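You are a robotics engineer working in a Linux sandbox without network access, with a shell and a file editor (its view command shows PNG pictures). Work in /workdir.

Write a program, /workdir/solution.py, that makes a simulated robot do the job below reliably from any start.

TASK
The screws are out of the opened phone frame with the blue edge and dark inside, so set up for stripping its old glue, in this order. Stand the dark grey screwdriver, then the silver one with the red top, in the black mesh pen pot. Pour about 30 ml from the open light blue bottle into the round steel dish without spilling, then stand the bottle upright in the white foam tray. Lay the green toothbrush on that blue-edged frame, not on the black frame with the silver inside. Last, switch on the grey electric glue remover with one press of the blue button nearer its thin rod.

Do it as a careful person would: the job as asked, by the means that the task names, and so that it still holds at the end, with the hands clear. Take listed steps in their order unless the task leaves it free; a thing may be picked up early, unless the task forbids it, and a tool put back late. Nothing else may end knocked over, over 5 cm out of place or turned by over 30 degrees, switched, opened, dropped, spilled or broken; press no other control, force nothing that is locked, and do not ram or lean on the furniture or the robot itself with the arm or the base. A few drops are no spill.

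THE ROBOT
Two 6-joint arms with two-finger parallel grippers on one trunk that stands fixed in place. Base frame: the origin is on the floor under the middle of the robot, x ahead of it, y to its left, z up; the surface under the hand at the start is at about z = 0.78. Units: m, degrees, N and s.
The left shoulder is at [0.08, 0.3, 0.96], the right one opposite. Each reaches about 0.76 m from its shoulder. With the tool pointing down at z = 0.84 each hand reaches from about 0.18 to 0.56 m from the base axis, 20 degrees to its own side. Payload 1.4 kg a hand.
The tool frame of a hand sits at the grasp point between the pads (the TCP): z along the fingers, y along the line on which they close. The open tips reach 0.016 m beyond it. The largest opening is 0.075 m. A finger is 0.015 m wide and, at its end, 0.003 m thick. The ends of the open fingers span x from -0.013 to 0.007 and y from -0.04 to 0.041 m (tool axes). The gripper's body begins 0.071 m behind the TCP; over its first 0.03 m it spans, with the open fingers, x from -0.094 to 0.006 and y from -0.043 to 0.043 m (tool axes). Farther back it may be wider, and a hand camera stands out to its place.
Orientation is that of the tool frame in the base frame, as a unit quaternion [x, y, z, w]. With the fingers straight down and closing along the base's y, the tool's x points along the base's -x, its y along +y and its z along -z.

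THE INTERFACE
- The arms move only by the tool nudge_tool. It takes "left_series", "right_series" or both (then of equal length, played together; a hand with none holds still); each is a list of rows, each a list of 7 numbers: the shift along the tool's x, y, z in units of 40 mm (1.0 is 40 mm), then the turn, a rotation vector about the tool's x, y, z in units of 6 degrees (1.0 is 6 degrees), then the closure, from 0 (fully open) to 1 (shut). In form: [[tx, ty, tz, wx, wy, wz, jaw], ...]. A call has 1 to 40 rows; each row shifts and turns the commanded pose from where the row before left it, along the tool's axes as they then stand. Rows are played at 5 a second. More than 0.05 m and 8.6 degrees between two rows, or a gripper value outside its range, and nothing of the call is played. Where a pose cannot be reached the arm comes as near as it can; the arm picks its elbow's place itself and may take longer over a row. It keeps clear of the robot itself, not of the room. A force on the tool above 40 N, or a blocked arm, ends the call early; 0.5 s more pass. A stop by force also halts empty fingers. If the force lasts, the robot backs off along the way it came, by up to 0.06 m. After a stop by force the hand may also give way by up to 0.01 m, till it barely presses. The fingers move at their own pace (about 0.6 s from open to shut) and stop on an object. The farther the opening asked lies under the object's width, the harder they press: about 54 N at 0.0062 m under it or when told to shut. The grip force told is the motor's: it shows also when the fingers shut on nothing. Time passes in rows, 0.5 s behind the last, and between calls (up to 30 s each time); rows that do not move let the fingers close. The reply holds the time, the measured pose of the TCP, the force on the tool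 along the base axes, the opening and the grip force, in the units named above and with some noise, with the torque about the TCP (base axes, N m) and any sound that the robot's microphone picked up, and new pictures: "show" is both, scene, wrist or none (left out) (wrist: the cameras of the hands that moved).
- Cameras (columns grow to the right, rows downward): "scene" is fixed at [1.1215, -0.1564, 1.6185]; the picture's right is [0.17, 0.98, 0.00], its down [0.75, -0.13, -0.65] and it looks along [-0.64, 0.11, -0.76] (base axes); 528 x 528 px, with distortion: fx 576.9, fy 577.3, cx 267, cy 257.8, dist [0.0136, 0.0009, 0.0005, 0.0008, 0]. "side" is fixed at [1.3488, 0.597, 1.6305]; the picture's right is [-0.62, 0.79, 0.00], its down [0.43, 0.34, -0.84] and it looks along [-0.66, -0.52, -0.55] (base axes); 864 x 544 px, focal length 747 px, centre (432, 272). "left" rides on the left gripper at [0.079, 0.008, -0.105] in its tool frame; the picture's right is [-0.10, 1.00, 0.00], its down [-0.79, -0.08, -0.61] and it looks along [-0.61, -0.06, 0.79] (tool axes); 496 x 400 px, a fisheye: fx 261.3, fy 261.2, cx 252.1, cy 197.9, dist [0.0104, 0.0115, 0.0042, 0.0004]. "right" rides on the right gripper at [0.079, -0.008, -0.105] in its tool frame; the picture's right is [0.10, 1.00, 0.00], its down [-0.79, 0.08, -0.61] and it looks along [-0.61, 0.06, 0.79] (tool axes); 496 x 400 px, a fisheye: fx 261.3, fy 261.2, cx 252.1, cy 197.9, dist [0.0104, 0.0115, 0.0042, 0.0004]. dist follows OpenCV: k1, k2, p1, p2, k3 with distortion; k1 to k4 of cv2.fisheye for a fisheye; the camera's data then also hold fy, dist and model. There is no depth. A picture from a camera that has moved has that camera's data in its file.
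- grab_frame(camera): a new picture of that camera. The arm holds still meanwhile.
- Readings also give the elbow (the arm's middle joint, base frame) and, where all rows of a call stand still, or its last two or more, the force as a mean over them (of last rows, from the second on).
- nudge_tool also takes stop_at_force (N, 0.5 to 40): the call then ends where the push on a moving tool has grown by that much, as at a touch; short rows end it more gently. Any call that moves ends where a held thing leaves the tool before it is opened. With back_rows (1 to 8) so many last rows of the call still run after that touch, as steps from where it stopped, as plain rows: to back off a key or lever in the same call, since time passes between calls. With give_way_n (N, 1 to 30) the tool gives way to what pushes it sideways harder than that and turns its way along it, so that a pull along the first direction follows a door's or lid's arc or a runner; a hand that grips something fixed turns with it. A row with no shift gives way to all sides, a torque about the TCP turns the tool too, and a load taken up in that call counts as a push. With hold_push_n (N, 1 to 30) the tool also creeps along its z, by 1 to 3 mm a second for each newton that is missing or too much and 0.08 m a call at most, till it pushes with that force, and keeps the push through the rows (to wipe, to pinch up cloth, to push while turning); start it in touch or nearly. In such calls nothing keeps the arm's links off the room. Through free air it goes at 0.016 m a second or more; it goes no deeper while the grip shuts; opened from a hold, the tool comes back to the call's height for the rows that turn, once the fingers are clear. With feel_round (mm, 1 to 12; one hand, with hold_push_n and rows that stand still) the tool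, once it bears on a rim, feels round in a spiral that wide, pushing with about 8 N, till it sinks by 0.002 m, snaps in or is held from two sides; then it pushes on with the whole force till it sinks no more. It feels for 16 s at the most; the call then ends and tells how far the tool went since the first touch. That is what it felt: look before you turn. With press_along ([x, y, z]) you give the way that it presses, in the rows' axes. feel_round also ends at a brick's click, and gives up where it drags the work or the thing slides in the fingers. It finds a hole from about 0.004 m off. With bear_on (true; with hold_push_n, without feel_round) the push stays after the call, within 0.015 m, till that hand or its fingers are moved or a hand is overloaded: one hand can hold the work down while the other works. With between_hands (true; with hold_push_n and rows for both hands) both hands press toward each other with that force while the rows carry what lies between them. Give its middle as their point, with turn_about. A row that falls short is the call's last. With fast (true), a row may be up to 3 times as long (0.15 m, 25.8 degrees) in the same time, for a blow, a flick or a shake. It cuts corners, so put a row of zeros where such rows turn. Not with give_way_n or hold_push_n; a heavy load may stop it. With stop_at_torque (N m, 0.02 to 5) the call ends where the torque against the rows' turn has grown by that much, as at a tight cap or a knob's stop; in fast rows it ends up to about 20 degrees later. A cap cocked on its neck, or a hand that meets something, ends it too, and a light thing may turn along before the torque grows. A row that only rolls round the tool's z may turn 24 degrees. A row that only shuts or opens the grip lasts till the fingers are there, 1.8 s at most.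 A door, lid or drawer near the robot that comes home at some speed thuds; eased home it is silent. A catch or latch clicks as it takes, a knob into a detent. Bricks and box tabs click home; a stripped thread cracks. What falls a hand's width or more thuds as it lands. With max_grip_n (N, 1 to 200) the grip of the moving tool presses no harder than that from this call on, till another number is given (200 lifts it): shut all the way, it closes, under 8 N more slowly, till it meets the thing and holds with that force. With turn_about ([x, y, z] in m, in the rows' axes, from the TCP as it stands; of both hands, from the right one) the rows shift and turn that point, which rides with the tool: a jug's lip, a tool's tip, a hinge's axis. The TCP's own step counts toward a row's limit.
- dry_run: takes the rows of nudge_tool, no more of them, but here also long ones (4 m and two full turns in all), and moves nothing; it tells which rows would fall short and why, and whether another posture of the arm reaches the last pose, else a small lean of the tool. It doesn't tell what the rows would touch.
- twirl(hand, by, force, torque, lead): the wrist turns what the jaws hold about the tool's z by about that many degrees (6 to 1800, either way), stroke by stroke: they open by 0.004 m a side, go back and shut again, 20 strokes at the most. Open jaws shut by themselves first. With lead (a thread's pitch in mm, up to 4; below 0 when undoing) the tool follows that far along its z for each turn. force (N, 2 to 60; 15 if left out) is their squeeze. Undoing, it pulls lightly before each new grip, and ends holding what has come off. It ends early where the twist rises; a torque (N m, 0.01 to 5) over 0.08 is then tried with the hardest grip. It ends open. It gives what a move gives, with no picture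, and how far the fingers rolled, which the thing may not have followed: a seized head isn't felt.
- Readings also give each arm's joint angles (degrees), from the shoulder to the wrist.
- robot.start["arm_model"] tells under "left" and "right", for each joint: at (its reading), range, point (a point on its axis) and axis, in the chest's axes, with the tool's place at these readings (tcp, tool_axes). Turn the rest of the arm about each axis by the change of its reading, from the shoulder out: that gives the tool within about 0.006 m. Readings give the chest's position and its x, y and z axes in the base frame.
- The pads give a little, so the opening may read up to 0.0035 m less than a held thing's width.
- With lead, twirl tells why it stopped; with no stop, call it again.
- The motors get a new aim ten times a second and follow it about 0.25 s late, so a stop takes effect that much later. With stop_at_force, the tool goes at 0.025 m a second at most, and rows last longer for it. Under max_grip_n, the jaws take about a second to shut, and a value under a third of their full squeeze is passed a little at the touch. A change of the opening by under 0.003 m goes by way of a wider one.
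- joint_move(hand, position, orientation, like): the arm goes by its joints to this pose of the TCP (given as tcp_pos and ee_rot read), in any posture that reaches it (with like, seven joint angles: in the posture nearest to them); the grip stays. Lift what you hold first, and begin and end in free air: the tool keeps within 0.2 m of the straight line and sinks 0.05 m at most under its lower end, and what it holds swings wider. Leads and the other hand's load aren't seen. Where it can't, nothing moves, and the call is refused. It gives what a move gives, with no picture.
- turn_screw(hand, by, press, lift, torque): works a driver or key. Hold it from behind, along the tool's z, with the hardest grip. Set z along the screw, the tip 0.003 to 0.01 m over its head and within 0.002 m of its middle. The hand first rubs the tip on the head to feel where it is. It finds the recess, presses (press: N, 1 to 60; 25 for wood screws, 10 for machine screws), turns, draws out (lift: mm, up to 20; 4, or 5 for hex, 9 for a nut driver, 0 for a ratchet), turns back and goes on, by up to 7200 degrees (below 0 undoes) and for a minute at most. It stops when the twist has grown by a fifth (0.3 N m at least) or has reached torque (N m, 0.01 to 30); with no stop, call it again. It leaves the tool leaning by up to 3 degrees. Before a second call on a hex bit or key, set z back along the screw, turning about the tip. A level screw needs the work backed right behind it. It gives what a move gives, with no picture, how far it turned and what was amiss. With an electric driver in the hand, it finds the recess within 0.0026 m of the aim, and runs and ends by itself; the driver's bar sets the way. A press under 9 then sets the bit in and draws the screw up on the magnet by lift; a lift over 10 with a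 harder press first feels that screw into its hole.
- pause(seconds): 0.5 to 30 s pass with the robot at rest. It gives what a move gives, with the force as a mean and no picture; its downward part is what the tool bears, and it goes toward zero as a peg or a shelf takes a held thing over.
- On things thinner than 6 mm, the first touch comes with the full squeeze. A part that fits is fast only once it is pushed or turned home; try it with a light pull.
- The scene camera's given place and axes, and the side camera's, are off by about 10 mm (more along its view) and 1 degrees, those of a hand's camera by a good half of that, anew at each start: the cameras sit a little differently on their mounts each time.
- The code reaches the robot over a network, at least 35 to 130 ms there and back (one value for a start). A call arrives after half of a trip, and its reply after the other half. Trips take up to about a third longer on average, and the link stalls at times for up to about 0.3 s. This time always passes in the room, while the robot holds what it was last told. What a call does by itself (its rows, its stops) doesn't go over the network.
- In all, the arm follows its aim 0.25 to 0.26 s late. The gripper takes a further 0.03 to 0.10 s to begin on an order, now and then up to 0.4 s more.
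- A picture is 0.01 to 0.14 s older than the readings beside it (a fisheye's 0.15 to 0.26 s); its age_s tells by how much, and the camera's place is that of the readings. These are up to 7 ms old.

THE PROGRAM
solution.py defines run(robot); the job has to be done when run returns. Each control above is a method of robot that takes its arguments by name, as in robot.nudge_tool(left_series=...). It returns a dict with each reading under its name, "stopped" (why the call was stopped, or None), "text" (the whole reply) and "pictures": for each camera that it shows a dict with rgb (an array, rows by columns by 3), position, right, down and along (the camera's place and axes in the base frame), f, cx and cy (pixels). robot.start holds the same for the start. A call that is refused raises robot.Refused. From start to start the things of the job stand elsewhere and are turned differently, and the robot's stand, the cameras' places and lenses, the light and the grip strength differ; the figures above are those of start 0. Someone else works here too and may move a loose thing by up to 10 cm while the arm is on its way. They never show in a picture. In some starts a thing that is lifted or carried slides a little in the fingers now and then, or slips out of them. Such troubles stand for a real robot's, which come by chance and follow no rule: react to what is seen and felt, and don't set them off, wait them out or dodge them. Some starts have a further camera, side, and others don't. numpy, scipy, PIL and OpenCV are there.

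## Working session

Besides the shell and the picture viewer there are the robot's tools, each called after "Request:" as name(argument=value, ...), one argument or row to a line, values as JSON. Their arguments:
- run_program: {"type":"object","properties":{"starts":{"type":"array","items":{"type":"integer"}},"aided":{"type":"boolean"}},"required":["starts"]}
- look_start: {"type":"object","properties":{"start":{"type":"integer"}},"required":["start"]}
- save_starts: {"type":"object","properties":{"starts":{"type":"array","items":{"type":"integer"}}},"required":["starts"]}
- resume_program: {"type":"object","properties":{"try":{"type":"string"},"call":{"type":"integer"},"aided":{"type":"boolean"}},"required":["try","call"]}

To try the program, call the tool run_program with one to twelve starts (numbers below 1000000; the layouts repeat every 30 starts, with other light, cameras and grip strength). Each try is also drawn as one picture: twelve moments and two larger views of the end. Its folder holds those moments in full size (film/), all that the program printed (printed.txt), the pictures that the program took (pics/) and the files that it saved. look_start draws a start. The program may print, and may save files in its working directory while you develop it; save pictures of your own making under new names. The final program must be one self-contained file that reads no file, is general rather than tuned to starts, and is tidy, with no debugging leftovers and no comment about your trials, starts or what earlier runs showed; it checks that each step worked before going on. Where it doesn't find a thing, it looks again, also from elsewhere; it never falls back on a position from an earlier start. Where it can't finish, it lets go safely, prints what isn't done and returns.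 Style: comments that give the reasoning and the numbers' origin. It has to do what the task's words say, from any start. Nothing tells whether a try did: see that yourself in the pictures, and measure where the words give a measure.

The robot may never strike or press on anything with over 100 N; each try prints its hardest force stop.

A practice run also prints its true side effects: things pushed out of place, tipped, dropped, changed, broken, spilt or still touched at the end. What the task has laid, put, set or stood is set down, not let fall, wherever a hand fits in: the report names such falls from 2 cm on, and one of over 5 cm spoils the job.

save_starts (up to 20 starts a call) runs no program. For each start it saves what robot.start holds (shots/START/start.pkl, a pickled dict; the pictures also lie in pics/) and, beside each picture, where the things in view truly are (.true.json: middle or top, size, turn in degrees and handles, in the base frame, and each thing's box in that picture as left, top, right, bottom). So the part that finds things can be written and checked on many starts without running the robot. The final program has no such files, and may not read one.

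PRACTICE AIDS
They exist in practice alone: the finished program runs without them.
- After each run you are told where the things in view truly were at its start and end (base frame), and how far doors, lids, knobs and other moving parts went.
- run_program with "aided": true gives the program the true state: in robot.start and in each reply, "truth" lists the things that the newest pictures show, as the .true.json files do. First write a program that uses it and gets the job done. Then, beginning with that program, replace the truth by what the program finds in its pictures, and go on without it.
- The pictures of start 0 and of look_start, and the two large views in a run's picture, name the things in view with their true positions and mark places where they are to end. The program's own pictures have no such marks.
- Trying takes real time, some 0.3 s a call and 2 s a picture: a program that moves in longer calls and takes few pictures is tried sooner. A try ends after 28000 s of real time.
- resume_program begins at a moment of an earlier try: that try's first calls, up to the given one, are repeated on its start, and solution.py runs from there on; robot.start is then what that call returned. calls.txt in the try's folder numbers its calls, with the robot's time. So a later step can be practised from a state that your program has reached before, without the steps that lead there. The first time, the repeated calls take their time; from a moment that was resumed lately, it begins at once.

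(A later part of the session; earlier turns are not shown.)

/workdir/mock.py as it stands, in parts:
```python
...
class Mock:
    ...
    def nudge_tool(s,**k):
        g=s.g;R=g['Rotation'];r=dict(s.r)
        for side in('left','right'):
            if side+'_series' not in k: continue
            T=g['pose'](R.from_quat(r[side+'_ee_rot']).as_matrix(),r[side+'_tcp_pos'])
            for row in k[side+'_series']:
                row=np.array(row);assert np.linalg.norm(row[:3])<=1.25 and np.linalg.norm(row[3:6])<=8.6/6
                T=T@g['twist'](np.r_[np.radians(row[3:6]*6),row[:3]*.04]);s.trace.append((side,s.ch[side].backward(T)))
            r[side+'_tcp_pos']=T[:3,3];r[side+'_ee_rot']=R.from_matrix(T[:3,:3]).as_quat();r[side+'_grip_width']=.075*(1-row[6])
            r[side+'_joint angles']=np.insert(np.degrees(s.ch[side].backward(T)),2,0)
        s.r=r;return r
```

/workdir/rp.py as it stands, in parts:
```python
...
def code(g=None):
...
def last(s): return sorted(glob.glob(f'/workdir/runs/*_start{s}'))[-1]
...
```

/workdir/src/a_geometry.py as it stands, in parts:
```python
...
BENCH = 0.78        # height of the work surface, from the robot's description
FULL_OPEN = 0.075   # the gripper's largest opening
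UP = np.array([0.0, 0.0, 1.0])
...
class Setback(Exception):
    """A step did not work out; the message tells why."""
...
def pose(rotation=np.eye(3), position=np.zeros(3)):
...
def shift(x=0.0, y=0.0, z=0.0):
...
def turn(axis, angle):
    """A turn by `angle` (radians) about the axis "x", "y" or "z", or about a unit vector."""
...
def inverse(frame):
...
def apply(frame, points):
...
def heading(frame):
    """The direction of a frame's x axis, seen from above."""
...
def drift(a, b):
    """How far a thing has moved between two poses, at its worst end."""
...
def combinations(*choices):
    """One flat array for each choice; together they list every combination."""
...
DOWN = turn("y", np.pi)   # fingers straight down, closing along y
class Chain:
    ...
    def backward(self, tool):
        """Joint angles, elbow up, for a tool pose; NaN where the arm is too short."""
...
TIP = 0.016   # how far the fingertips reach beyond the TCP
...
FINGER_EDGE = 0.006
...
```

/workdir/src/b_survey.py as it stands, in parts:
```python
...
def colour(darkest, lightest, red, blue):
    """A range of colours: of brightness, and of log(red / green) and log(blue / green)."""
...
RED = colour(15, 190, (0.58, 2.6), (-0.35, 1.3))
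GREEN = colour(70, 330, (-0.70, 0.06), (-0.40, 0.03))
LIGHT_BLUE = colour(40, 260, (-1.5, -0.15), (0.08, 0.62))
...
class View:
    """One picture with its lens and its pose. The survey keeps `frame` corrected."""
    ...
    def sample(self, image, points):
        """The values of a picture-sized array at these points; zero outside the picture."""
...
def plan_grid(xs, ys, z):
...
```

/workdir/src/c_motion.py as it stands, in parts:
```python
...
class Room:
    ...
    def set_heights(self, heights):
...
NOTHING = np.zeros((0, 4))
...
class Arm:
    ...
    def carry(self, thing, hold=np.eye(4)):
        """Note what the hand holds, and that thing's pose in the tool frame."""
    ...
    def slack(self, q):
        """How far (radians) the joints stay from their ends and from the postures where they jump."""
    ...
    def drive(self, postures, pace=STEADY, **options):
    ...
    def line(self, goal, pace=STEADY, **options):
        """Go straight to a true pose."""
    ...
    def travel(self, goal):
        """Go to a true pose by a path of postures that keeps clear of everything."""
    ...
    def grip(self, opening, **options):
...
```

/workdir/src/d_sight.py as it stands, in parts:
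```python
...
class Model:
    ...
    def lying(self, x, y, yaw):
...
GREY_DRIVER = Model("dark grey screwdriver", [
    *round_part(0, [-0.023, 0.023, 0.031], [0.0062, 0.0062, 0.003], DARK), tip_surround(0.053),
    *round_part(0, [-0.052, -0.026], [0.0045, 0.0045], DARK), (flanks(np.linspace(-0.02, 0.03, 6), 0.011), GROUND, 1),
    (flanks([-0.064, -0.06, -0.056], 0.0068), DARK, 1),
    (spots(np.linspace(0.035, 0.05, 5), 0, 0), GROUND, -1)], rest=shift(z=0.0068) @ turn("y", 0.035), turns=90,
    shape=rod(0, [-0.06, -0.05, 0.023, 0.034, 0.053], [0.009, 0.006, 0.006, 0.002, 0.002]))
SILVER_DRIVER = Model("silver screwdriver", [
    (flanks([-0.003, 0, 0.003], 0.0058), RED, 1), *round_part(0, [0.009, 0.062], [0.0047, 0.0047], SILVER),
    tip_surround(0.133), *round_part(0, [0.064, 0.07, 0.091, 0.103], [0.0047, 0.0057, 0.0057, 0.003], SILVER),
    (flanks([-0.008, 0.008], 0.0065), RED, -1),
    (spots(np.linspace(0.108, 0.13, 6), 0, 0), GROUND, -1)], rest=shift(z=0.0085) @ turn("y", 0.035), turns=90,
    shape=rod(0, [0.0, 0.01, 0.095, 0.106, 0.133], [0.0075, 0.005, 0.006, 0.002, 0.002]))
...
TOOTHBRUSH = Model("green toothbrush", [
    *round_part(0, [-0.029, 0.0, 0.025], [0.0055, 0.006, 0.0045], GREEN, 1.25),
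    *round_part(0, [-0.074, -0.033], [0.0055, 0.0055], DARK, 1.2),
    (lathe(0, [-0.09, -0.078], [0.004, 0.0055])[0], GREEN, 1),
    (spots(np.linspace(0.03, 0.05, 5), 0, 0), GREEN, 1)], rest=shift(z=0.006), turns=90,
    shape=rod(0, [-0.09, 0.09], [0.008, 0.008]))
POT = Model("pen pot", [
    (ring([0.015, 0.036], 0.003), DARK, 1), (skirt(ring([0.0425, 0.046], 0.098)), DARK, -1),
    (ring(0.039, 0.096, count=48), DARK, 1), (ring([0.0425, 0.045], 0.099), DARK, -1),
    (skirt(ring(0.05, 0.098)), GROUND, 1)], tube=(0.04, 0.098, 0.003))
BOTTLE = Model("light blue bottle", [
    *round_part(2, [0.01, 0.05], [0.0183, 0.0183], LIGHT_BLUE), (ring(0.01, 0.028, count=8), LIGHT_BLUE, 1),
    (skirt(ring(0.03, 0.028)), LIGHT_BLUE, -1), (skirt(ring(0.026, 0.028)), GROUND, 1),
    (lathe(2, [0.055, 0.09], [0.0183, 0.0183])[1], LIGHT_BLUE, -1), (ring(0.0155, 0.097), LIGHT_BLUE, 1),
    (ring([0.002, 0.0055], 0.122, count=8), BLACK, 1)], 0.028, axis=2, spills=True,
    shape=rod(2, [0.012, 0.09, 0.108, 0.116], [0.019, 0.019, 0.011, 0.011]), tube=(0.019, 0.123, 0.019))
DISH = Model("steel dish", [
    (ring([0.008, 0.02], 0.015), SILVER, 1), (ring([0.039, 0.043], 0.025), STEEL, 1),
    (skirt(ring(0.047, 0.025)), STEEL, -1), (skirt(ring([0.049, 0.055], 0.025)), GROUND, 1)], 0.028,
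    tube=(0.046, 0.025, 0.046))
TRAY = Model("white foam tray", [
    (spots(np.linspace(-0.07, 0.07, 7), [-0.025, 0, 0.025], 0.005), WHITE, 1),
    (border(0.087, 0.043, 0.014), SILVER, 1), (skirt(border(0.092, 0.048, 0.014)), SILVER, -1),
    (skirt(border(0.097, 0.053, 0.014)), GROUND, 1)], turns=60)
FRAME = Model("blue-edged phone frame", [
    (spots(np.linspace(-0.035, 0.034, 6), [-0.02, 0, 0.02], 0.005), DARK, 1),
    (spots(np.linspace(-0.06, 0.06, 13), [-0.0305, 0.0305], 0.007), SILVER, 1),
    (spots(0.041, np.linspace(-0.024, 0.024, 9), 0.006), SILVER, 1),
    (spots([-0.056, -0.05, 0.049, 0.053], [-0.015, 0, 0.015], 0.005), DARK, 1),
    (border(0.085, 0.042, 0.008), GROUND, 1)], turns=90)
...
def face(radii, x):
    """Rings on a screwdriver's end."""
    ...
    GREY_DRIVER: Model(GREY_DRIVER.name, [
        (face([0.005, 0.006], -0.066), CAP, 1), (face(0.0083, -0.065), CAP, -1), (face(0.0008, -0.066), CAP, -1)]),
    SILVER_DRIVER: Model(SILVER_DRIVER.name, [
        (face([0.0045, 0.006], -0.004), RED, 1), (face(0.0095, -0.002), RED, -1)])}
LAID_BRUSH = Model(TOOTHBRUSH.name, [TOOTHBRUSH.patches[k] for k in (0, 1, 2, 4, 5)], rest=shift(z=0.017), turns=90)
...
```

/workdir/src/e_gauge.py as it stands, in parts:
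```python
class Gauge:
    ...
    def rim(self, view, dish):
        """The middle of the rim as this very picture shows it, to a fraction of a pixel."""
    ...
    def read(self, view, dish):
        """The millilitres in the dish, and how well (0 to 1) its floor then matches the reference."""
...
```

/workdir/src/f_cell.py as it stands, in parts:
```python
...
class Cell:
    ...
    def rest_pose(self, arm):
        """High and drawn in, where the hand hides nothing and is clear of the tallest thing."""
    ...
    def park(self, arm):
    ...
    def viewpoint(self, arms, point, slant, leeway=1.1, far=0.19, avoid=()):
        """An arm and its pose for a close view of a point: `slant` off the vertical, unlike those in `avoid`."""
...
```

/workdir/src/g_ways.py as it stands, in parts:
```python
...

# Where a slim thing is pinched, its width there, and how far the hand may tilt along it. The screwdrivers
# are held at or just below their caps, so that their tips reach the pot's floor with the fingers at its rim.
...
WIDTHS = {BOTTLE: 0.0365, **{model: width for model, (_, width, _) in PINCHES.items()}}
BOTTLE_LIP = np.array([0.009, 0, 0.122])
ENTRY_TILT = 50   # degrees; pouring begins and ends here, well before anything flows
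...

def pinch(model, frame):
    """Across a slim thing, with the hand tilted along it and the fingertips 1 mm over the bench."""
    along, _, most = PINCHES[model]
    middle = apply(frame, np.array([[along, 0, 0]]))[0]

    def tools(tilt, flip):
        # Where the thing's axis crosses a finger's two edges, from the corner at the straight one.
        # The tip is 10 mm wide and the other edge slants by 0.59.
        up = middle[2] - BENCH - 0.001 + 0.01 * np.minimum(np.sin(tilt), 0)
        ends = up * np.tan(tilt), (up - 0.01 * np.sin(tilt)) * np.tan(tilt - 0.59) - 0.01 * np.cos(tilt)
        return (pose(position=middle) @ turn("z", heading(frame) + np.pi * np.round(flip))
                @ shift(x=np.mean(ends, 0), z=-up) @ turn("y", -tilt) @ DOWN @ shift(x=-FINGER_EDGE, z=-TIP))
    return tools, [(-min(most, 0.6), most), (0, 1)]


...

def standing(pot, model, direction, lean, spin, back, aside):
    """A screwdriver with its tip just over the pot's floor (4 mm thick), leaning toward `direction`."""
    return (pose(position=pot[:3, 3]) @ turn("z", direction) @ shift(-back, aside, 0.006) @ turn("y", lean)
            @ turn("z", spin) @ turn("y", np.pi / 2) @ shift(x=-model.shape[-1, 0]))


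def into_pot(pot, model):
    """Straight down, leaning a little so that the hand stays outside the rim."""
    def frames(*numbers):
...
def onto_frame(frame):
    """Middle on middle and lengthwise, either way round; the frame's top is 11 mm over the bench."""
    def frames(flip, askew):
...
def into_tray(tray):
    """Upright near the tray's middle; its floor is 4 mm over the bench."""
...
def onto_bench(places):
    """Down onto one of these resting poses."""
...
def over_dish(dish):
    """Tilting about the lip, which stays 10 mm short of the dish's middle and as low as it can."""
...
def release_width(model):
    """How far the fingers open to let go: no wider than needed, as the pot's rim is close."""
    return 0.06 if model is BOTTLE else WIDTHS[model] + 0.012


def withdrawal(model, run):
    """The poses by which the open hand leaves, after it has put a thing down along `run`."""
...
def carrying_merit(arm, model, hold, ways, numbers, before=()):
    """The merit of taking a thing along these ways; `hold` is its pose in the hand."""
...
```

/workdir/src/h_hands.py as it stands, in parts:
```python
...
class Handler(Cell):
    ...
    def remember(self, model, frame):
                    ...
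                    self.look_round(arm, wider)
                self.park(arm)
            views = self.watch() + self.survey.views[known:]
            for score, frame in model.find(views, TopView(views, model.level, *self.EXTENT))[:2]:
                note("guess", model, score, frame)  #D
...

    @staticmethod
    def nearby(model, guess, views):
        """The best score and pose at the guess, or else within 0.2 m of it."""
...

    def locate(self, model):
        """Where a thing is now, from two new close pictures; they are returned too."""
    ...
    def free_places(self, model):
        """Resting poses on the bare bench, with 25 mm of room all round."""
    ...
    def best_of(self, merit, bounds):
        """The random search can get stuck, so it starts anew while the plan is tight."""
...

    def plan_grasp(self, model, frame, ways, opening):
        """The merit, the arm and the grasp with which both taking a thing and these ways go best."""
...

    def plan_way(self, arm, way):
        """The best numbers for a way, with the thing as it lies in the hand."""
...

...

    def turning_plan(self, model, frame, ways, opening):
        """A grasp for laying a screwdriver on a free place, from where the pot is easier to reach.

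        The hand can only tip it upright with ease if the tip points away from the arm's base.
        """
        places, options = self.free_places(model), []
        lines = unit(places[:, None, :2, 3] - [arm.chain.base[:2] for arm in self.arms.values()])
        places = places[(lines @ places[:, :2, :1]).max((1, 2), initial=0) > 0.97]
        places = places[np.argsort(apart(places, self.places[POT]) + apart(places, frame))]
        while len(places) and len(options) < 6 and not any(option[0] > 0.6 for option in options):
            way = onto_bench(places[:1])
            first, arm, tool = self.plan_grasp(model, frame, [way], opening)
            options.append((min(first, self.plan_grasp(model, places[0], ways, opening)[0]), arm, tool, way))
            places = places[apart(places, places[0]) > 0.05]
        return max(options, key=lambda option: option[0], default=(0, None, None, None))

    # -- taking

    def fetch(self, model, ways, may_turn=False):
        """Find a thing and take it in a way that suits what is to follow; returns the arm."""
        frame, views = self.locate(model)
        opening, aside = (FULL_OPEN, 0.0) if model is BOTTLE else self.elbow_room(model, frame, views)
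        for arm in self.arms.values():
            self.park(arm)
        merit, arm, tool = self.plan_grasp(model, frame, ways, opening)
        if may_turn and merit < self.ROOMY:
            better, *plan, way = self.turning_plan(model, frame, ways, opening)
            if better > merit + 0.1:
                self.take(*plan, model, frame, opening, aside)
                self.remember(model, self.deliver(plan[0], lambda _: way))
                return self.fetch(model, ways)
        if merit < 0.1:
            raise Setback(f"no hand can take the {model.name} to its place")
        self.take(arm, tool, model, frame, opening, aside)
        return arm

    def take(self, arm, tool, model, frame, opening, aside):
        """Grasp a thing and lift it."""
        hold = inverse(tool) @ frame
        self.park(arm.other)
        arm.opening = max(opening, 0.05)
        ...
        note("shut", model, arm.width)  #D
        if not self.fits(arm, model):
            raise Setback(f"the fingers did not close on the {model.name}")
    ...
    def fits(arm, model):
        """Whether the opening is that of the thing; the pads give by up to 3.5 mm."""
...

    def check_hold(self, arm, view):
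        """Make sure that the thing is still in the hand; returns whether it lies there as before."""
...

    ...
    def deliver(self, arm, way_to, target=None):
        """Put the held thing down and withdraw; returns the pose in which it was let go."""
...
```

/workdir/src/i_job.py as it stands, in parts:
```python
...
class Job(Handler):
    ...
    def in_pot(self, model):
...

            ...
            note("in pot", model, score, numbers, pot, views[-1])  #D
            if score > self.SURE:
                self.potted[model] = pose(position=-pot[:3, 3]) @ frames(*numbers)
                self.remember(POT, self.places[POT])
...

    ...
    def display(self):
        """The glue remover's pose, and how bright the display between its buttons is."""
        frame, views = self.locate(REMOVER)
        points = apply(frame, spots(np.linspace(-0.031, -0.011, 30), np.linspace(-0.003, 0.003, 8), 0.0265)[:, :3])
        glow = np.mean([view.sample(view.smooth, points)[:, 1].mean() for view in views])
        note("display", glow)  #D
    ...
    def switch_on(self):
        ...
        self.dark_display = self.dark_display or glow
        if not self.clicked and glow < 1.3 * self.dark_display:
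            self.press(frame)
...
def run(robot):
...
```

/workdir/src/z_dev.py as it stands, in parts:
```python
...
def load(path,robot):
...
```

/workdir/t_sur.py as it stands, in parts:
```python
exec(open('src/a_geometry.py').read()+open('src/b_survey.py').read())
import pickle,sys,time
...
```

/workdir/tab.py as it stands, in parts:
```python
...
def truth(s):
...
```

View /workdir/view/s.png

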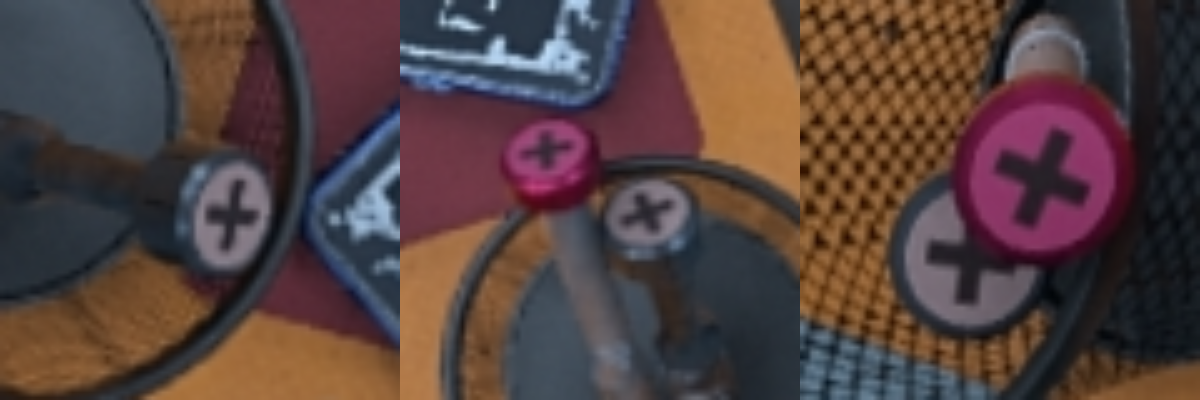

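```bash
cd /workdir && python3 - <<'EOF'
def sub(path, old, new, count=1):
    s=open(path).read(); assert s.count(old)>=1, (path, old); open(path,'w').write(s.replace(old,new,count))
sub('src/b_survey.py','GREEN = colour','CRIMSON = colour(25, 260, (0.55, 2.6), (0.32, 1.4))   # bluer than the mat\nGREEN = colour')
sub('src/d_sight.py','(face([0.0045, 0.006], -0.004), RED, 1), (face(0.0095, -0.002), RED, -1)','(face([0.0045, 0.006], -0.004), CRIMSON, 1), (face(0.0105, -0.001), CRIMSON, -1)')
sub('src/d_sight.py','face([0.005, 0.006], -0.066)','face([0.0045, 0.0055], -0.066)')
sub('src/i_job.py','''            if score > self.SURE:
                self.potted''','''            if score > 0.75:   # a cap that is merely out of sight scores up to 0.7
                self.potted''')
sub('src/i_job.py','''        glow = np.mean([view.sample(view.smooth, points)[:, 1].mean() for view in views])''','''        glow = np.mean([np.diff(np.percentile(view.sample(view.smooth, points)[:, 1], [10, 90])) for view in views])''')
s=open('src/i_job.py').read().replace('1.3 * self.dark','1.5 * self.dark').replace("and how bright the display between its buttons is","and how brightly the letters stand out on the display between its buttons");open('src/i_job.py','w').write(s)
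EOF
python3 t_chk.py | head -9
cat > t_plan.py <<'EOF'
import rp,sys,time,numpy as np,tab,mock,pickle
g=rp.code(globals())
QUIET=[True]
def note(*a):
    if not QUIET[0]: print('   ',*[x.name if isinstance(x,Model) else np.round(x,2) if not isinstance(x,str) else x for x in a])
def truth_places(s):
    T=tab.truth(s);out={}
    for m,n,off,dy in ((GREY_DRIVER,'grey precision screwdriver',0,0),(SILVER_DRIVER,'silver precision screwdriver',-.069,0),(TOOTHBRUSH,'cleaning toothbrush',0,0),(POT,'pen pot',0,0),(BOTTLE,'alcohol bottle',0,0),(DISH,'steel screw dish',0,0),(TRAY,'foam screen tray',0,0),(FRAME,'blue phone frame',0,90)):
        t=T[n];y=np.radians(t['yaw']+dy);c=t.get('centre',t.get('top'))
        out[m]=m.lying(c[0]+off*np.cos(y),c[1]+off*np.sin(y),y)
    return out
def setup(s):
    j=Job(mock.Mock(s,globals()));h=np.load('runs/012_start0/h.npy');T0,T=tab.truth(0)['blue phone frame']['centre'],tab.truth(s)['blue phone frame']['centre']
    h[(np.hypot(j.room.xs[:,None]-.62,j.room.ys+.29)<.07)]=0;h[(np.hypot(j.room.xs[:,None]-.47,j.room.ys-.026)<.06)]=0
    if s%30==15:
        X=np.stack(np.broadcast_arrays(j.room.xs[:,None]-T[0],j.room.ys-T[1]),-1)@turn('z',np.pi/4)[:2,:2].T+T0[:2]
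        h=ndimage.map_coordinates(h,np.moveaxis((X-[j.room.xs[0],j.room.ys[0]])/.008,-1,0),order=0)
    else: h=ndimage.shift(h,(np.array(T)-T0)[:2]/.008,order=0)
    j.room.set_heights(h)
    for m,f in truth_places(s).items(): j.remember(m,f)
    for a in j.arms.values(): a.drive([a.chain.backward(j.rest_pose(a))])
    pics=j.robot.start['pictures'];j.watch=lambda:[View('scene',pics['scene'])]
    return j
def fake_take(j,arm,tool,m,opening):
    j.park(arm.other);arm.opening=max(opening,.05);arm.travel(tool@shift(z=-.06));arm.opening=opening;arm.line(tool);arm.grip(WIDTHS[m]);arm.carry(m,inverse(tool)@j.places[m]);j.room.tubes.pop(m.name,None)
    arm.line(shift(z=.075 if m is BOTTLE else .04)@arm.tool)
def fake_put(j,arm,way):
    m=arm.thing;nu=j.plan_way(arm,way);run=way[0](*nu)@inverse(arm.hold);arm.travel(run[0]);arm.line(run[-1]);arm.grip(release_width(m));arm.carry(None)
    for t in withdrawal(m,run): arm.line(t)
    return way[0](*nu)[-1]
def slim(j,m,way,out):
    pl=j.places;op=WIDTHS[m]+.015
    v,arm,tool=j.plan_grasp(m,pl[m],[way],op);out.append('%s %s %.2f'%(m.name[:4],arm.side[0],v))
    if v<j.ROOMY and m is not TOOTHBRUSH:
        b,a2,t2,w=j.turning_plan(m,pl[m],[way],op);out.append('(turn %.2f)'%b)
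        if b>v+.1:
            fake_take(j,a2,t2,m,op);j.remember(m,fake_put(j,a2,w));j.park(a2);out.append('at %.2f %.2f'%tuple(pl[m][:2,3]))
            v,arm,tool=j.plan_grasp(m,pl[m],[way],op);out.append('%s %.2f'%(arm.side[0],v))
    fake_take(j,arm,tool,m,op);f=fake_put(j,arm,way)
    if m is not TOOTHBRUSH:
        d=np.arctan2(-f[1,0],-f[0,0]);j.potted[m]=pose(position=-pl[POT][:3,3])@standing(pl[POT],m,d,.45,0,.025,0);j.remember(POT,pl[POT])
    j.park(arm)
def bottle(j,out):
    pl=j.places;ways=[over_dish(pl[DISH]),into_tray(pl[TRAY])]
    v,arm,tool=j.plan_grasp(BOTTLE,pl[BOTTLE],ways,FULL_OPEN);out.append('bott %s %.2f'%(arm.side[0],v))
    fake_take(j,arm,tool,BOTTLE,FULL_OPEN);P=pl[DISH][:3,3]+.01*UP
    look=j.viewpoint([arm],P,.92,.08,far=.17)[1];eye=apply(look,np.array([[.079,0,-.105]]))[0];out.append('look %.2f az %d tilt %d'%(np.linalg.norm(eye-P),np.degrees(np.arctan2(*(eye-P)[1::-1])),np.degrees(np.arccos((look@arm.hold)[2,2]))))
    arm.travel(look);n0=len(j.robot.trace);nu=j.plan_way(arm,ways[0]);fr=ways[0][0];arm.travel(fr(*nu)[0]@inverse(arm.hold));out.append('rows %d'%(len(j.robot.trace)-n0))
    q=arm.chain.backward(fr(*nu,np.arange(50,100,4))@inverse(arm.hold));out.append('slack %.2f jump %.2f'%(arm.slack(q).min(),abs(np.diff(q,axis=0)).max()))
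    arm.travel(look);j.remember(BOTTLE,fake_put(j,arm,ways[1]));j.park(arm)
if __name__=='__main__':
  for s in map(int,sys.argv[1:]):
    j=setup(s);pl=j.places;t=time.time();out=[]
    for f in (lambda:slim(j,GREY_DRIVER,into_pot(pl[POT],GREY_DRIVER),out),lambda:slim(j,SILVER_DRIVER,into_pot(pl[POT],SILVER_DRIVER),out),lambda:bottle(j,out),lambda:slim(j,TOOTHBRUSH,onto_frame(pl[FRAME]),out)):
        try: f()
        except Setback as e:
            out.append('!! %s'%e)
            for a in j.arms.values(): a.carry(None);a.drive([a.chain.backward(j.rest_pose(a))])
        out.append('|')
    print(s,*out,'%.0fs'%(time.time()-t),flush=True)
EOF
sed -i 's/        s.r=r;return r/        r["stopped"]=None;s.r=r;return r/' mock.py
export OMP_NUM_THREADS=1 OPENBLAS_NUM_THREADS=1; (timeout 560 python3 t_plan.py $(seq 0 14) > o0.txt 2>&1 &  timeout 560 python3 t_plan.py $(seq 15 29) > o1.txt 2>&1; wait); cat o0.txt o1.txt
```

```text
8 pot 0.89 [0.408 0.021]
   dark grey screwdriver 0.96 [-1.652  0.416  0.022] [[305.182 130.059]] [0.97, 0.97, 0.96] 0.0
   silver screwdriver 0.67 [2.282 0.614 0.02 ] [[191.541 161.582]] [0.5, 0.99] 0.0
16 pot 0.94 [0.411 0.022]
   dark grey screwdriver 0.91 [-1.842  0.437  0.023] [[254.784  85.542]] [0.9, 0.87, 0.96] 0.0
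   silver screwdriver 0.81 [-1.421  0.466  0.021] [[234.79   72.941]] [0.75, 0.89] 0.0
24 pot 0.8 [0.409 0.02 ]
   dark grey screwdriver 0.85 [-1.782  0.49   0.023] [[ 50.391 137.773]] [0.66, 0.97, 0.99] 0.0
   silver screwdriver 0.95 [-1.427  0.554  0.027] [[ 62.209 121.943]] [0.91, 0.99] 0.0
0 dark l 0.36 | silv l 0.50 | bott r 0.62 look 0.17 az 149 tilt 46 rows 31 slack 0.41 jump 0.07 | gree l 1.04 | 28s
1 dark l 0.41 | silv l 0.50 | bott r 0.65 look 0.17 az 149 tilt 46 rows 33 slack 0.35 jump 0.07 | gree l 1.11 | 33s
2 dark l 0.38 | silv l 0.50 | bott r 0.38 look 0.17 az 149 tilt 46 rows 31 slack 0.36 jump 0.07 | gree l 1.11 | 42s
3 dark l 0.18 (turn -0.32) | silv l 0.50 | bott r 0.62 look 0.18 az -68 tilt 43 rows 41 slack 0.41 jump 0.07 | gree l 1.02 | 53s
4 dark l 0.56 | silv l 0.50 | bott r 0.69 look 0.17 az -133 tilt 55 rows 12 slack 0.31 jump 0.07 | gree l 1.03 | 29s
5 dark l -0.16 (turn -0.24) !! the dark grey screwdriver cannot get there as it is held | silv l 0.81 | bott r 0.30 look 0.17 az 113 tilt 55 rows 41 slack 0.31 jump 0.07 | gree l 1.11 | 37s
6 dark l 0.39 | silv l 0.50 | bott r 0.40 look 0.17 az 149 tilt 46 rows 9 slack 0.39 jump 0.07 | gree l 1.01 | 42s
7 dark l -0.01 (turn 0.14) at 0.37 0.31 l 1.12 | silv l 0.50 | bott r 0.64 look 0.17 az 149 tilt 46 rows 32 slack 0.29 jump 0.07 | gree l 1.03 | 59s
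8 dark l 0.41 | silv l 0.50 | bott r 0.59 look 0.17 az -133 tilt 55 rows 32 slack 0.36 jump 0.07 | gree l 1.01 | 34s
9 dark l 0.35 | silv l 0.50 | bott r 0.71 look 0.17 az 149 tilt 45 rows 11 slack 0.36 jump 0.07 | gree l 1.10 | 34s
10 dark l 0.36 | silv l 0.50 | bott r 0.71 look 0.17 az 149 tilt 46 rows 31 slack 0.32 jump 0.07 | gree l 1.11 | 34s
11 dark l 0.37 | silv l 0.50 | bott r 0.55 look 0.17 az 149 tilt 45 rows 31 slack 0.33 jump 0.07 | gree l 1.09 | 41s
12 dark l -0.30 (turn -0.27) | silv l 0.49 | bott r 0.17 look 0.18 az 155 tilt 55 rows 35 slack 0.21 jump 0.07 | gree l 1.13 | 57s
15 dark r 0.44 | silv r 0.07 (turn -10.21) !! the right arm cannot follow its path | bott r 0.77 look 0.18 az 110 tilt 45 rows 22 slack 0.51 jump 0.07 | gree r 1.11 | 39s
16 dark l 0.39 | silv l 0.50 | bott r 0.41 look 0.17 az 149 tilt 46 rows 8 slack 0.35 jump 0.07 | gree l 1.10 | 42s
17 dark l 0.29 (turn -10.04) | silv l 0.50 | bott r 0.68 look 0.17 az 149 tilt 45 rows 34 slack 0.37 jump 0.07 | gree l 1.13 | 40s
18 dark l 0.47 | silv l 0.50 | bott r 0.64 look 0.17 az 149 tilt 46 rows 8 slack 0.35 jump 0.07 | gree l 1.09 | 36s
19 dark l 0.90 | silv l 0.50 | bott r 0.68 look 0.17 az 149 tilt 46 rows 9 slack 0.30 jump 0.07 | gree l 1.10 | 26s
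20 dark l 0.19 (turn -0.13) | silv l 0.50 | bott r 0.31 look 0.17 az 149 tilt 47 rows 30 slack 0.37 jump 0.07 | gree l 1.11 | 53s
21 dark l 0.30 (turn -10.58) | silv l 0.50 | bott r 0.55 look 0.17 az 149 tilt 45 rows 12 slack 0.25 jump 0.08 | gree l 1.13 | 40s
22 dark l -0.11 (turn -0.11) | silv l 0.50 | bott r 0.52 look 0.17 az 149 tilt 46 rows 8 slack 0.35 jump 0.07 | gree l 1.11 | 54s
23 dark l 0.61 | silv l 0.49 | bott r 0.69 look 0.17 az 144 tilt 53 rows 34 slack 0.31 jump 0.07 | gree l 1.13 | 29s
24 dark l 0.52 | silv l 0.50 | bott r 0.37 look 0.17 az 149 tilt 46 rows 8 slack 0.38 jump 0.07 | gree l 1.11 | 41s
25 dark l 0.41 | silv l 0.50 | bott r 0.66 look 0.18 az -68 tilt 44 rows 40 slack 0.34 jump 0.07 | gree l 1.11 | 35s
26 dark l 0.41 | silv l 0.50 | bott r 0.65 look 0.17 az -133 tilt 55 rows 31 slack 0.31 jump 0.07 | gree l 1.11 | 34s
27 dark l 1.04 | silv l 0.50 | bott r 0.40 look 0.17 az 149 tilt 46 rows 32 slack 0.28 jump 0.07 | gree l 1.11 | 37s
28 dark l 0.06 (turn -0.41) !! the dark grey screwdriver cannot get there as it is held | silv l 0.79 | bott r 0.63 look 0.17 az 149 tilt 46 rows 8 slack 0.25 jump 0.07 | gree l 1.13 | 27s
```

```bash
cd /workdir && cat t_why.py; cat > t_turn.py <<'EOF'
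from t_plan import *
import t_plan
for s in map(int,sys.argv[1:]):
    j=setup(s);pl=j.places;m=GREY_DRIVER;print(s,'driver',pl[m][:2,3],np.degrees(heading(pl[m])),'pot',pl[POT][:2,3],'free',len(j.free_places(m)))
    QUIET[0]=False
    j.turning_plan(m,pl[m],[into_pot(pl[POT],m)],.032)
EOF
export OMP_NUM_THREADS=1 OPENBLAS_NUM_THREADS=1; (python3 t_turn.py 5 17 > o0.txt 2>&1 &  python3 t_turn.py 12 > o1.txt 2>&1; wait); cat o0.txt o1.txt | cut -c1-120 | grep -v "right -1"
```

```text
from t_plan import *
def why(arm,legs):
    for tools,opening,load,skip in legs:
        tools=tools.reshape(-1,4,4);load=load.reshape(-1,4)
        for T in tools:
            q=arm.chain.backward(T);limbs=arm.limbs(q);room=arm.room
            fing=carried(T,balls(np.vstack([finger_points(opening, sign, 10) for sign in (-1, 1)]), 0.0))
            f=lambda sh,*a:'%4.0f'%(1000*room.gap(sh,*a)) if len(sh) else '   -'
            print('   tcp',np.round(T[:3,3]*1000),'tilt %3.0f'%np.degrees(np.arccos(-T[2,2])),'q',np.round(np.degrees(q)),'slack %.2f'%arm.slack(q),'gap %4.0f'%(1000*arm.gaps(q,opening,load,skip,True).min()),'body',f(carried(T,HAND[:-2])),'cam',f(carried(T,HAND[-2:])),'limb',f(limbs[4:]),'fing',f(fing,skip,.04),'load',f(carried(T,load),skip,.04))
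def best(j,arm,m,grasp,goals,opening,release):
    tools,bounds=grasp;frame=j.places[m]
    def legs(numbers):
        tool = tools(*numbers[:len(bounds)])
        taking = tool[...,None,:,:] @ shift(z=np.array([-0.06, 0])), opening, NOTHING, (m.name,)
        return [taking, *j.legs(m, inverse(tool) @ frame, goals, numbers[len(bounds):], release)]
    v,n=optimise(lambda n:arm.merit(legs(n)),bounds + [b for _, more in goals for b in more], j.random)
    print(m.name,arm.side,round(v,2),n);why(arm,legs(n))
if __name__=='__main__':
    s=int(sys.argv[1]);j=setup(s);pl=j.places
    m=GREY_DRIVER;best(j,j.arms[sys.argv[2]],m,pinch(pl[m],*PINCHES[m]),[into_pot(pl[POT],m)],.025,.028)
    m=BOTTLE;best(j,j.arms['right'],m,clasp(pl[m]),[over_dish(pl[DISH]),into_tray(pl[TRAY])],.07,.06)
5 driver [0.395 0.214] 125.00000000000001 pot [0.401 0.098] free 1009
    plan dark grey screwdriver left -0.24 [0.48 0.69 0.25]
    plan dark grey screwdriver left -0.02 [-0.56  0.88  0.75  0.24  3.06  0.02  0.  ]
    plan dark grey screwdriver right -0.25 [ 0.75  0.15  0.07  0.26 -1.4   0.02  0.  ]
    plan dark grey screwdriver left -10.41 [0.01 0.17 0.09]
    plan dark grey screwdriver left 0.18 [ 0.09  0.24  0.72  0.31 -3.14  0.03  0.  ]
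    plan dark grey screwdriver right -0.67 [ 0.75  0.25 -2.52  0.36 -0.78  0.01  0.  ]
    plan dark grey screwdriver left -11.0 [-0.3   0.28  0.62]
    plan dark grey screwdriver left -11.0 [-0.27  0.51 -1.    0.23  2.77  0.03  0.  ]
    plan dark grey screwdriver left -11.0 [-0.2   0.86  0.16]
    plan dark grey screwdriver left -10.98 [-0.59  0.98 -2.38  0.39 -1.77  0.03  0.  ]
    plan dark grey screwdriver left -11.0 [0.44 0.84 0.39]
    plan dark grey screwdriver left -11.0 [ 0.1   0.39 -2.23  0.21  2.28  0.01  0.  ]
    plan dark grey screwdriver left -11.0 [-0.14  0.33  0.94]
    plan dark grey screwdriver left -11.0 [-0.39  0.41 -1.73  0.39  1.78  0.03  0.  ]
17 driver [0.345 0.264] 125.00000000000001 pot [0.389 0.121] free 1979
    plan dark grey screwdriver left -10.14 [-0.47  0.31  0.2 ]
    plan dark grey screwdriver left 0.71 [ 0.75  0.06 -1.57  0.2   3.14  0.01  0.  ]
    plan dark grey screwdriver left -10.04 [-0.54  0.81  0.07]
    plan dark grey screwdriver left 0.62 [-0.57  0.99 -1.07  0.2  -3.14  0.02  0.  ]
    plan dark grey screwdriver left -10.5 [0.39 0.2  0.11]
    plan dark grey screwdriver left 1.02 [0.53 0.37 0.6  0.24 3.14 0.02 0.  ]
    plan dark grey screwdriver left -10.6 [0.57 0.03 0.67]
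    plan dark grey screwdriver left 1.1 [ 0.6   0.33 -1.56  0.22 -3.13  0.02  0.  ]
    plan dark grey screwdriver left -10.65 [0.67 0.06 0.12]
    plan dark grey screwdriver left 0.26 [ 0.66  0.39 -1.24  0.27  2.82  0.02  0.  ]
    plan dark grey screwdriver left -10.9 [-0.46  0.64  0.65]
    plan dark grey screwdriver left -10.9 [-0.43  0.94  2.73  0.29 -0.53  0.01  0.  ]
12 driver [0.395 0.264] 125.00000000000001 pot [0.402 0.152] free 973
    plan dark grey screwdriver left -0.27 [0.43 0.67 0.04]
    plan dark grey screwdriver left 0.25 [-0.52  0.7   0.04  0.21  3.14  0.01  0.  ]
    plan dark grey screwdriver right 0.15 [0.52 0.05 3.09 0.23 2.17 0.01 0.  ]
    plan dark grey screwdriver left -0.3 [0.15 0.74 0.81]
    plan dark grey screwdriver left 0.77 [-0.1   0.91 -1.21  0.2   3.14  0.02  0.  ]
    plan dark grey screwdriver left -10.25 [-0.05  0.2   0.13]
    plan dark grey screwdriver left 0.22 [ 0.13  0.46 -1.55  0.29  3.14  0.03  0.  ]
    plan dark grey screwdriver left -11.0 [0.52 0.82 0.23]
    plan dark grey screwdriver left -11.0 [-0.18  0.42  0.63  0.35 -3.07  0.02  0.  ]
    plan dark grey screwdriver left -11.0 [0.32 0.6  0.76]
    plan dark grey screwdriver left -11.0 [0.54 0.12 1.97 0.31 2.32 0.02 0.  ]
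    plan dark grey screwdriver left -11.0 [0.41 0.45 0.23]
    plan dark grey screwdriver left -11.0 [-0.03  0.85  0.85  0.3  -0.66  0.01  0.  ]
```

```bash
cd /workdir && python3 - <<'EOF'
def sub(path, old, new, count=1):
    s=open(path).read(); assert s.count(old)>=1, (path, old); open(path,'w').write(s.replace(old,new,count))
def cut(path, a, b, new=''):
    s=open(path).read(); i=s.index(a); j=s.index(b,i); open(path,'w').write(s[:i]+new+s[j:])
p='src/g_ways.py'
cut(p,'# Where a slim thing is pinched','BOTTLE_LIP')
cut(p,'def pinch(','def standing(','''class Pinch:
    """Across a slim thing, with the hand tilted along it and the fingertips 1 mm over the bench."""

    def __init__(self, along, width, most_tilt):
        self.along, self.width, self.bounds = along, width, [(-min(most_tilt, 0.6), most_tilt), (0, 1)]

    def tools(self, frame, tilt, flip):
        middle = (frame @ shift(x=self.along))[..., :3, 3]
        # Where the thing's axis crosses a finger's two edges, from the corner at the straight one.
        # The tip is 10 mm wide and the other edge slants by 0.59.
        up = middle[..., 2] - BENCH - 0.001 + 0.01 * np.minimum(np.sin(tilt), 0)
        ends = up * np.tan(tilt), (up - 0.01 * np.sin(tilt)) * np.tan(tilt - 0.59) - 0.01 * np.cos(tilt)
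        return (pose(position=middle) @ turn("z", heading(frame) + np.pi * np.round(flip))
                @ shift(x=np.mean(ends, 0), z=-up) @ turn("y", -tilt) @ DOWN @ shift(x=-FINGER_EDGE, z=-TIP))

    def fingers(self, frame, views):
        """The opening and the sideways shift that fit between the thing and its neighbours."""
        half, edges = self.width / 2, []
        steps = half + np.arange(0.004, 0.024, 0.001)
        for sign in (-1, 1):
            points = apply(frame, plan_grid(self.along + np.array([-0.006, 0, 0.006]), sign * steps, 0))
            bare = np.max([view.sample(view.ground, points).mean(0) for view in views], 0) > 0.5
            free = steps[np.argmin(np.r_[bare[:-1], False])]
            # The fingertip is 4 mm thick; it goes midway, but 3 to 9 mm from the thing.
            edges.append(sign * np.clip((half + free - 0.004) / 2, half + 0.003, half + 0.009))
        return edges[1] - edges[0], np.mean(edges)


class Clasp:
    """Round the bottle's body, slanting down from any side."""

    width, bounds = 0.0365, [(-np.pi, np.pi), (0.8, 1.2), (0.05, 0.08)]

    def tools(self, frame, side, tilt, height):
        return (pose(position=frame[..., :3, 3]) @ turn("z", side) @ shift(z=height) @ turn("y", -tilt)
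                @ DOWN @ shift(x=0.002, z=-0.002))

    def fingers(self, frame, views):
        return FULL_OPEN, 0.0


# The screwdrivers are held at or just below their caps, so that their tips reach the pot's floor
# while the fingers are at its rim. To be turned round on the bench they are held in the middle.
GRASPS = {GREY_DRIVER: Pinch(-0.059, 0.0175, 0.75), SILVER_DRIVER: Pinch(0.026, 0.0094, 0.45),
          TOOTHBRUSH: Pinch(0.0, 0.015, 0.75), BOTTLE: Clasp()}
TURNING_GRASPS = {GREY_DRIVER: Pinch(0.0, 0.013, 0.6), SILVER_DRIVER: Pinch(0.05, 0.0094, 0.6)}


''')
sub(p,'WIDTHS[model] + 0.012','GRASPS[model].width + 0.012')
p='src/h_hands.py'
cut(p,'    def plan_grasp(','    def plan_way(','''    def plan_grasp(self, model, grasp, frames, ways, opening):
        """How to take a thing so that these ways go best too: the merit, the arm and its pose.

        The thing may lie at any one of `frames`; the one that is best is returned last.
        """
        options, count = [], 1 + len(grasp.bounds)
        bounds = [(0, len(frames) - 0.01), *grasp.bounds] + [bound for _, more in ways for bound in more]
        for arm in self.arms.values():
            def merit(numbers):
                frame = frames[numbers[0].astype(int)]
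                tool = grasp.tools(frame, *numbers[1:count])
                taking = tool[:, None] @ shift(z=np.array([-0.06, 0])), opening, NOTHING, (model.name,)
                return carrying_merit(arm, model, inverse(tool) @ frame, ways, numbers[count:], [taking])
            value, numbers = self.best_of(merit, bounds)
            note("plan", model, arm.side, value, numbers)  #D
            frame = frames[int(numbers[0])]
            options.append((value, arm, grasp.tools(frame, *numbers[1:count]), frame))
        return max(options, key=lambda option: option[0])

''')
cut(p,'    @staticmethod\n    def elbow_room','        hold = inverse(tool) @ frame\n','''    def turning_plan(self, model, frame, ways, opening):
        """How to lay a screwdriver on a free place from which it gets into the pot more easily."""
        grasp, places, options = TURNING_GRASPS[model], self.free_places(model), []
        tools = grasp.tools(frame, *combinations([-0.3, 0, 0.3], [0, 1]))
        tools = np.array([frame, *places])[:, None] @ inverse(frame) @ tools
        slack = np.array([arm.slack(arm.chain.backward(tools)) for arm in self.arms.values()])
        places = places[(np.minimum(slack[:, :1], slack[:, 1:]) > 0.12).any((0, 2))]   # within the wrist's turn
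        while len(places) and len(options) < 3 and not any(option[0] > 0.55 for option in options):
            second, _, _, place = self.plan_grasp(model, GRASPS[model], places, ways, GRASPS[model].width + 0.018)
            first, arm, tool, _ = self.plan_grasp(model, grasp, frame[None], [onto_bench(place[None])], opening)
            options.append((min(first, second), arm, tool, place))
            places = places[drift(places, place) > 0.04]
        return max(options, key=lambda option: option[0], default=(0, None, None, None))

    # -- taking

    def fetch(self, model, ways, may_turn=False):
        """Find a thing and take it in a way that suits what is to follow; returns the arm."""
        frame, views = self.locate(model)
        for arm in self.arms.values():
            self.park(arm)
        grasp = GRASPS[model]
        merit, arm, tool, _ = self.plan_grasp(model, grasp, frame[None], ways, grasp.fingers(frame, views)[0])
        if may_turn and merit < self.ROOMY:
            turning = TURNING_GRASPS[model]
            better, turner, first, place = self.turning_plan(model, frame, ways, turning.fingers(frame, views)[0])
            if better > merit + 0.1:
                self.take(turner, first, model, turning, views)
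                self.remember(model, self.deliver(turner, lambda _: onto_bench(place[None])))
                return self.fetch(model, ways)
        if merit < 0.1:
            raise Setback(f"no hand can take the {model.name} to its place")
        self.take(arm, tool, model, grasp, views)
        return arm

    def take(self, arm, tool, model, grasp, views):
        """Grasp a thing that has just been located in these views, and lift it."""
        frame = self.places[model]
        opening, aside = grasp.fingers(frame, views)
''')
sub(p,'''        if not self.fits(arm, model):''','''        if not grasp.width - 0.0055 < arm.width < grasp.width + 0.004:   # the pads give by up to 3.5 mm''')
cut(p,'    @staticmethod\n    def fits','    def check_hold')
p='t_plan.py'
sub(p,'arm.grip(WIDTHS[m])','arm.grip(GRASPS[m].width)')
sub(p,'op=WIDTHS[m]+.015','op=GRASPS[m].width+.015')
s=open(p).read().replace('v,arm,tool=j.plan_grasp(m,pl[m],[way],op)','v,arm,tool,_=j.plan_grasp(m,GRASPS[m],pl[m][None],[way],op)').replace('v,arm,tool=j.plan_grasp(BOTTLE,pl[BOTTLE],','v,arm,tool,_=j.plan_grasp(BOTTLE,GRASPS[BOTTLE],pl[BOTTLE][None],').replace('fake_put(j,a2,w)','fake_put(j,a2,onto_bench(w[None]))').replace("'at %.2f %.2f'%tuple(pl[m][:2,3])","'at %.2f %.2f %d'%(*pl[m][:2,3],np.degrees(heading(pl[m])))")
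open(p,'w').write(s)
EOF
export OMP_NUM_THREADS=1 OPENBLAS_NUM_THREADS=1; (timeout 560 python3 t_plan.py 3 5 7 12 13 14 > o0.txt 2>&1 &  timeout 560 python3 t_plan.py 15 17 20 21 22 28 29 > o1.txt 2>&1; wait); cat o0.txt o1.txt
```

```text
3 dark l 0.18 (turn 0.20) | silv l 0.50 | bott r 0.69 look 0.17 az -133 tilt 55 rows 33 slack 0.33 jump 0.07 | gree l 1.02 | 46s
5 dark l -0.16 (turn 0.03) !! the dark grey screwdriver cannot get there as it is held | silv l 0.81 | bott r 0.32 look 0.17 az -133 tilt 55 rows 32 slack 0.36 jump 0.07 | gree l 1.11 | 36s
7 dark l -0.01 (turn 1.04) at 0.36 0.29 -90 l 1.11 | silv l 0.50 | bott r 0.64 look 0.17 az 149 tilt 46 rows 9 slack 0.36 jump 0.07 | gree l 1.03 | 42s
12 dark l -0.30 (turn 0.41) at 0.50 0.16 -90 l 1.11 | silv l 0.49 | bott r 0.26 look 0.17 az 149 tilt 46 rows 31 slack 0.28 jump 0.07 | gree l 1.13 | 56s
13 dark l 0.39 | silv l 0.49 | bott r 0.54 look 0.17 az 149 tilt 45 rows 10 slack 0.31 jump 0.07 | gree l 1.10 | 40s
14 dark l 0.32 (turn 0.85) at 0.41 0.29 67 l 1.14 | silv l 0.50 | bott r 0.49 look 0.17 az -133 tilt 55 rows 33 slack 0.44 jump 0.07 | gree l 1.04 | 48s
15 dark r 0.45 | silv r 0.06 (turn 0.55) at 0.43 -0.31 90 r 0.55 | bott r 0.74 look 0.17 az 149 tilt 46 rows 24 slack 0.48 jump 0.07 | gree r 1.11 | 57s
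17 dark l 0.29 (turn 0.27) | silv l 0.51 | bott r 0.68 look 0.17 az 149 tilt 46 rows 34 slack 0.38 jump 0.07 | gree l 1.13 | 56s
20 dark l 0.19 (turn 0.92) at 0.39 0.36 90 l 1.15 | silv l 0.50 | bott r 0.39 look 0.17 az 149 tilt 47 rows 31 slack 0.37 jump 0.07 | gree l 1.11 | 48s
21 dark l 0.30 (turn 0.97) at 0.41 0.27 135 l 0.98 | silv l 0.50 | bott r 0.56 look 0.17 az 113 tilt 55 rows 43 slack 0.28 jump 0.07 | gree l 1.13 | 52s
22 dark l -0.11 (turn -0.17) | silv l 0.50 | bott r 0.53 look 0.17 az 149 tilt 46 rows 32 slack 0.29 jump 0.07 | gree l 1.11 | 54s
28 dark l 0.06 (turn 0.66) at 0.46 0.23 -90 l 1.12 | silv l 0.49 | bott r 0.64 look 0.17 az -133 tilt 55 rows 31 slack 0.27 jump 0.07 | gree l 1.13 | 48s
29 dark l 0.41 | silv l 0.50 | bott r 0.66 look 0.17 az 149 tilt 46 rows 9 slack 0.31 jump 0.07 | gree l 1.11 | 36s
```

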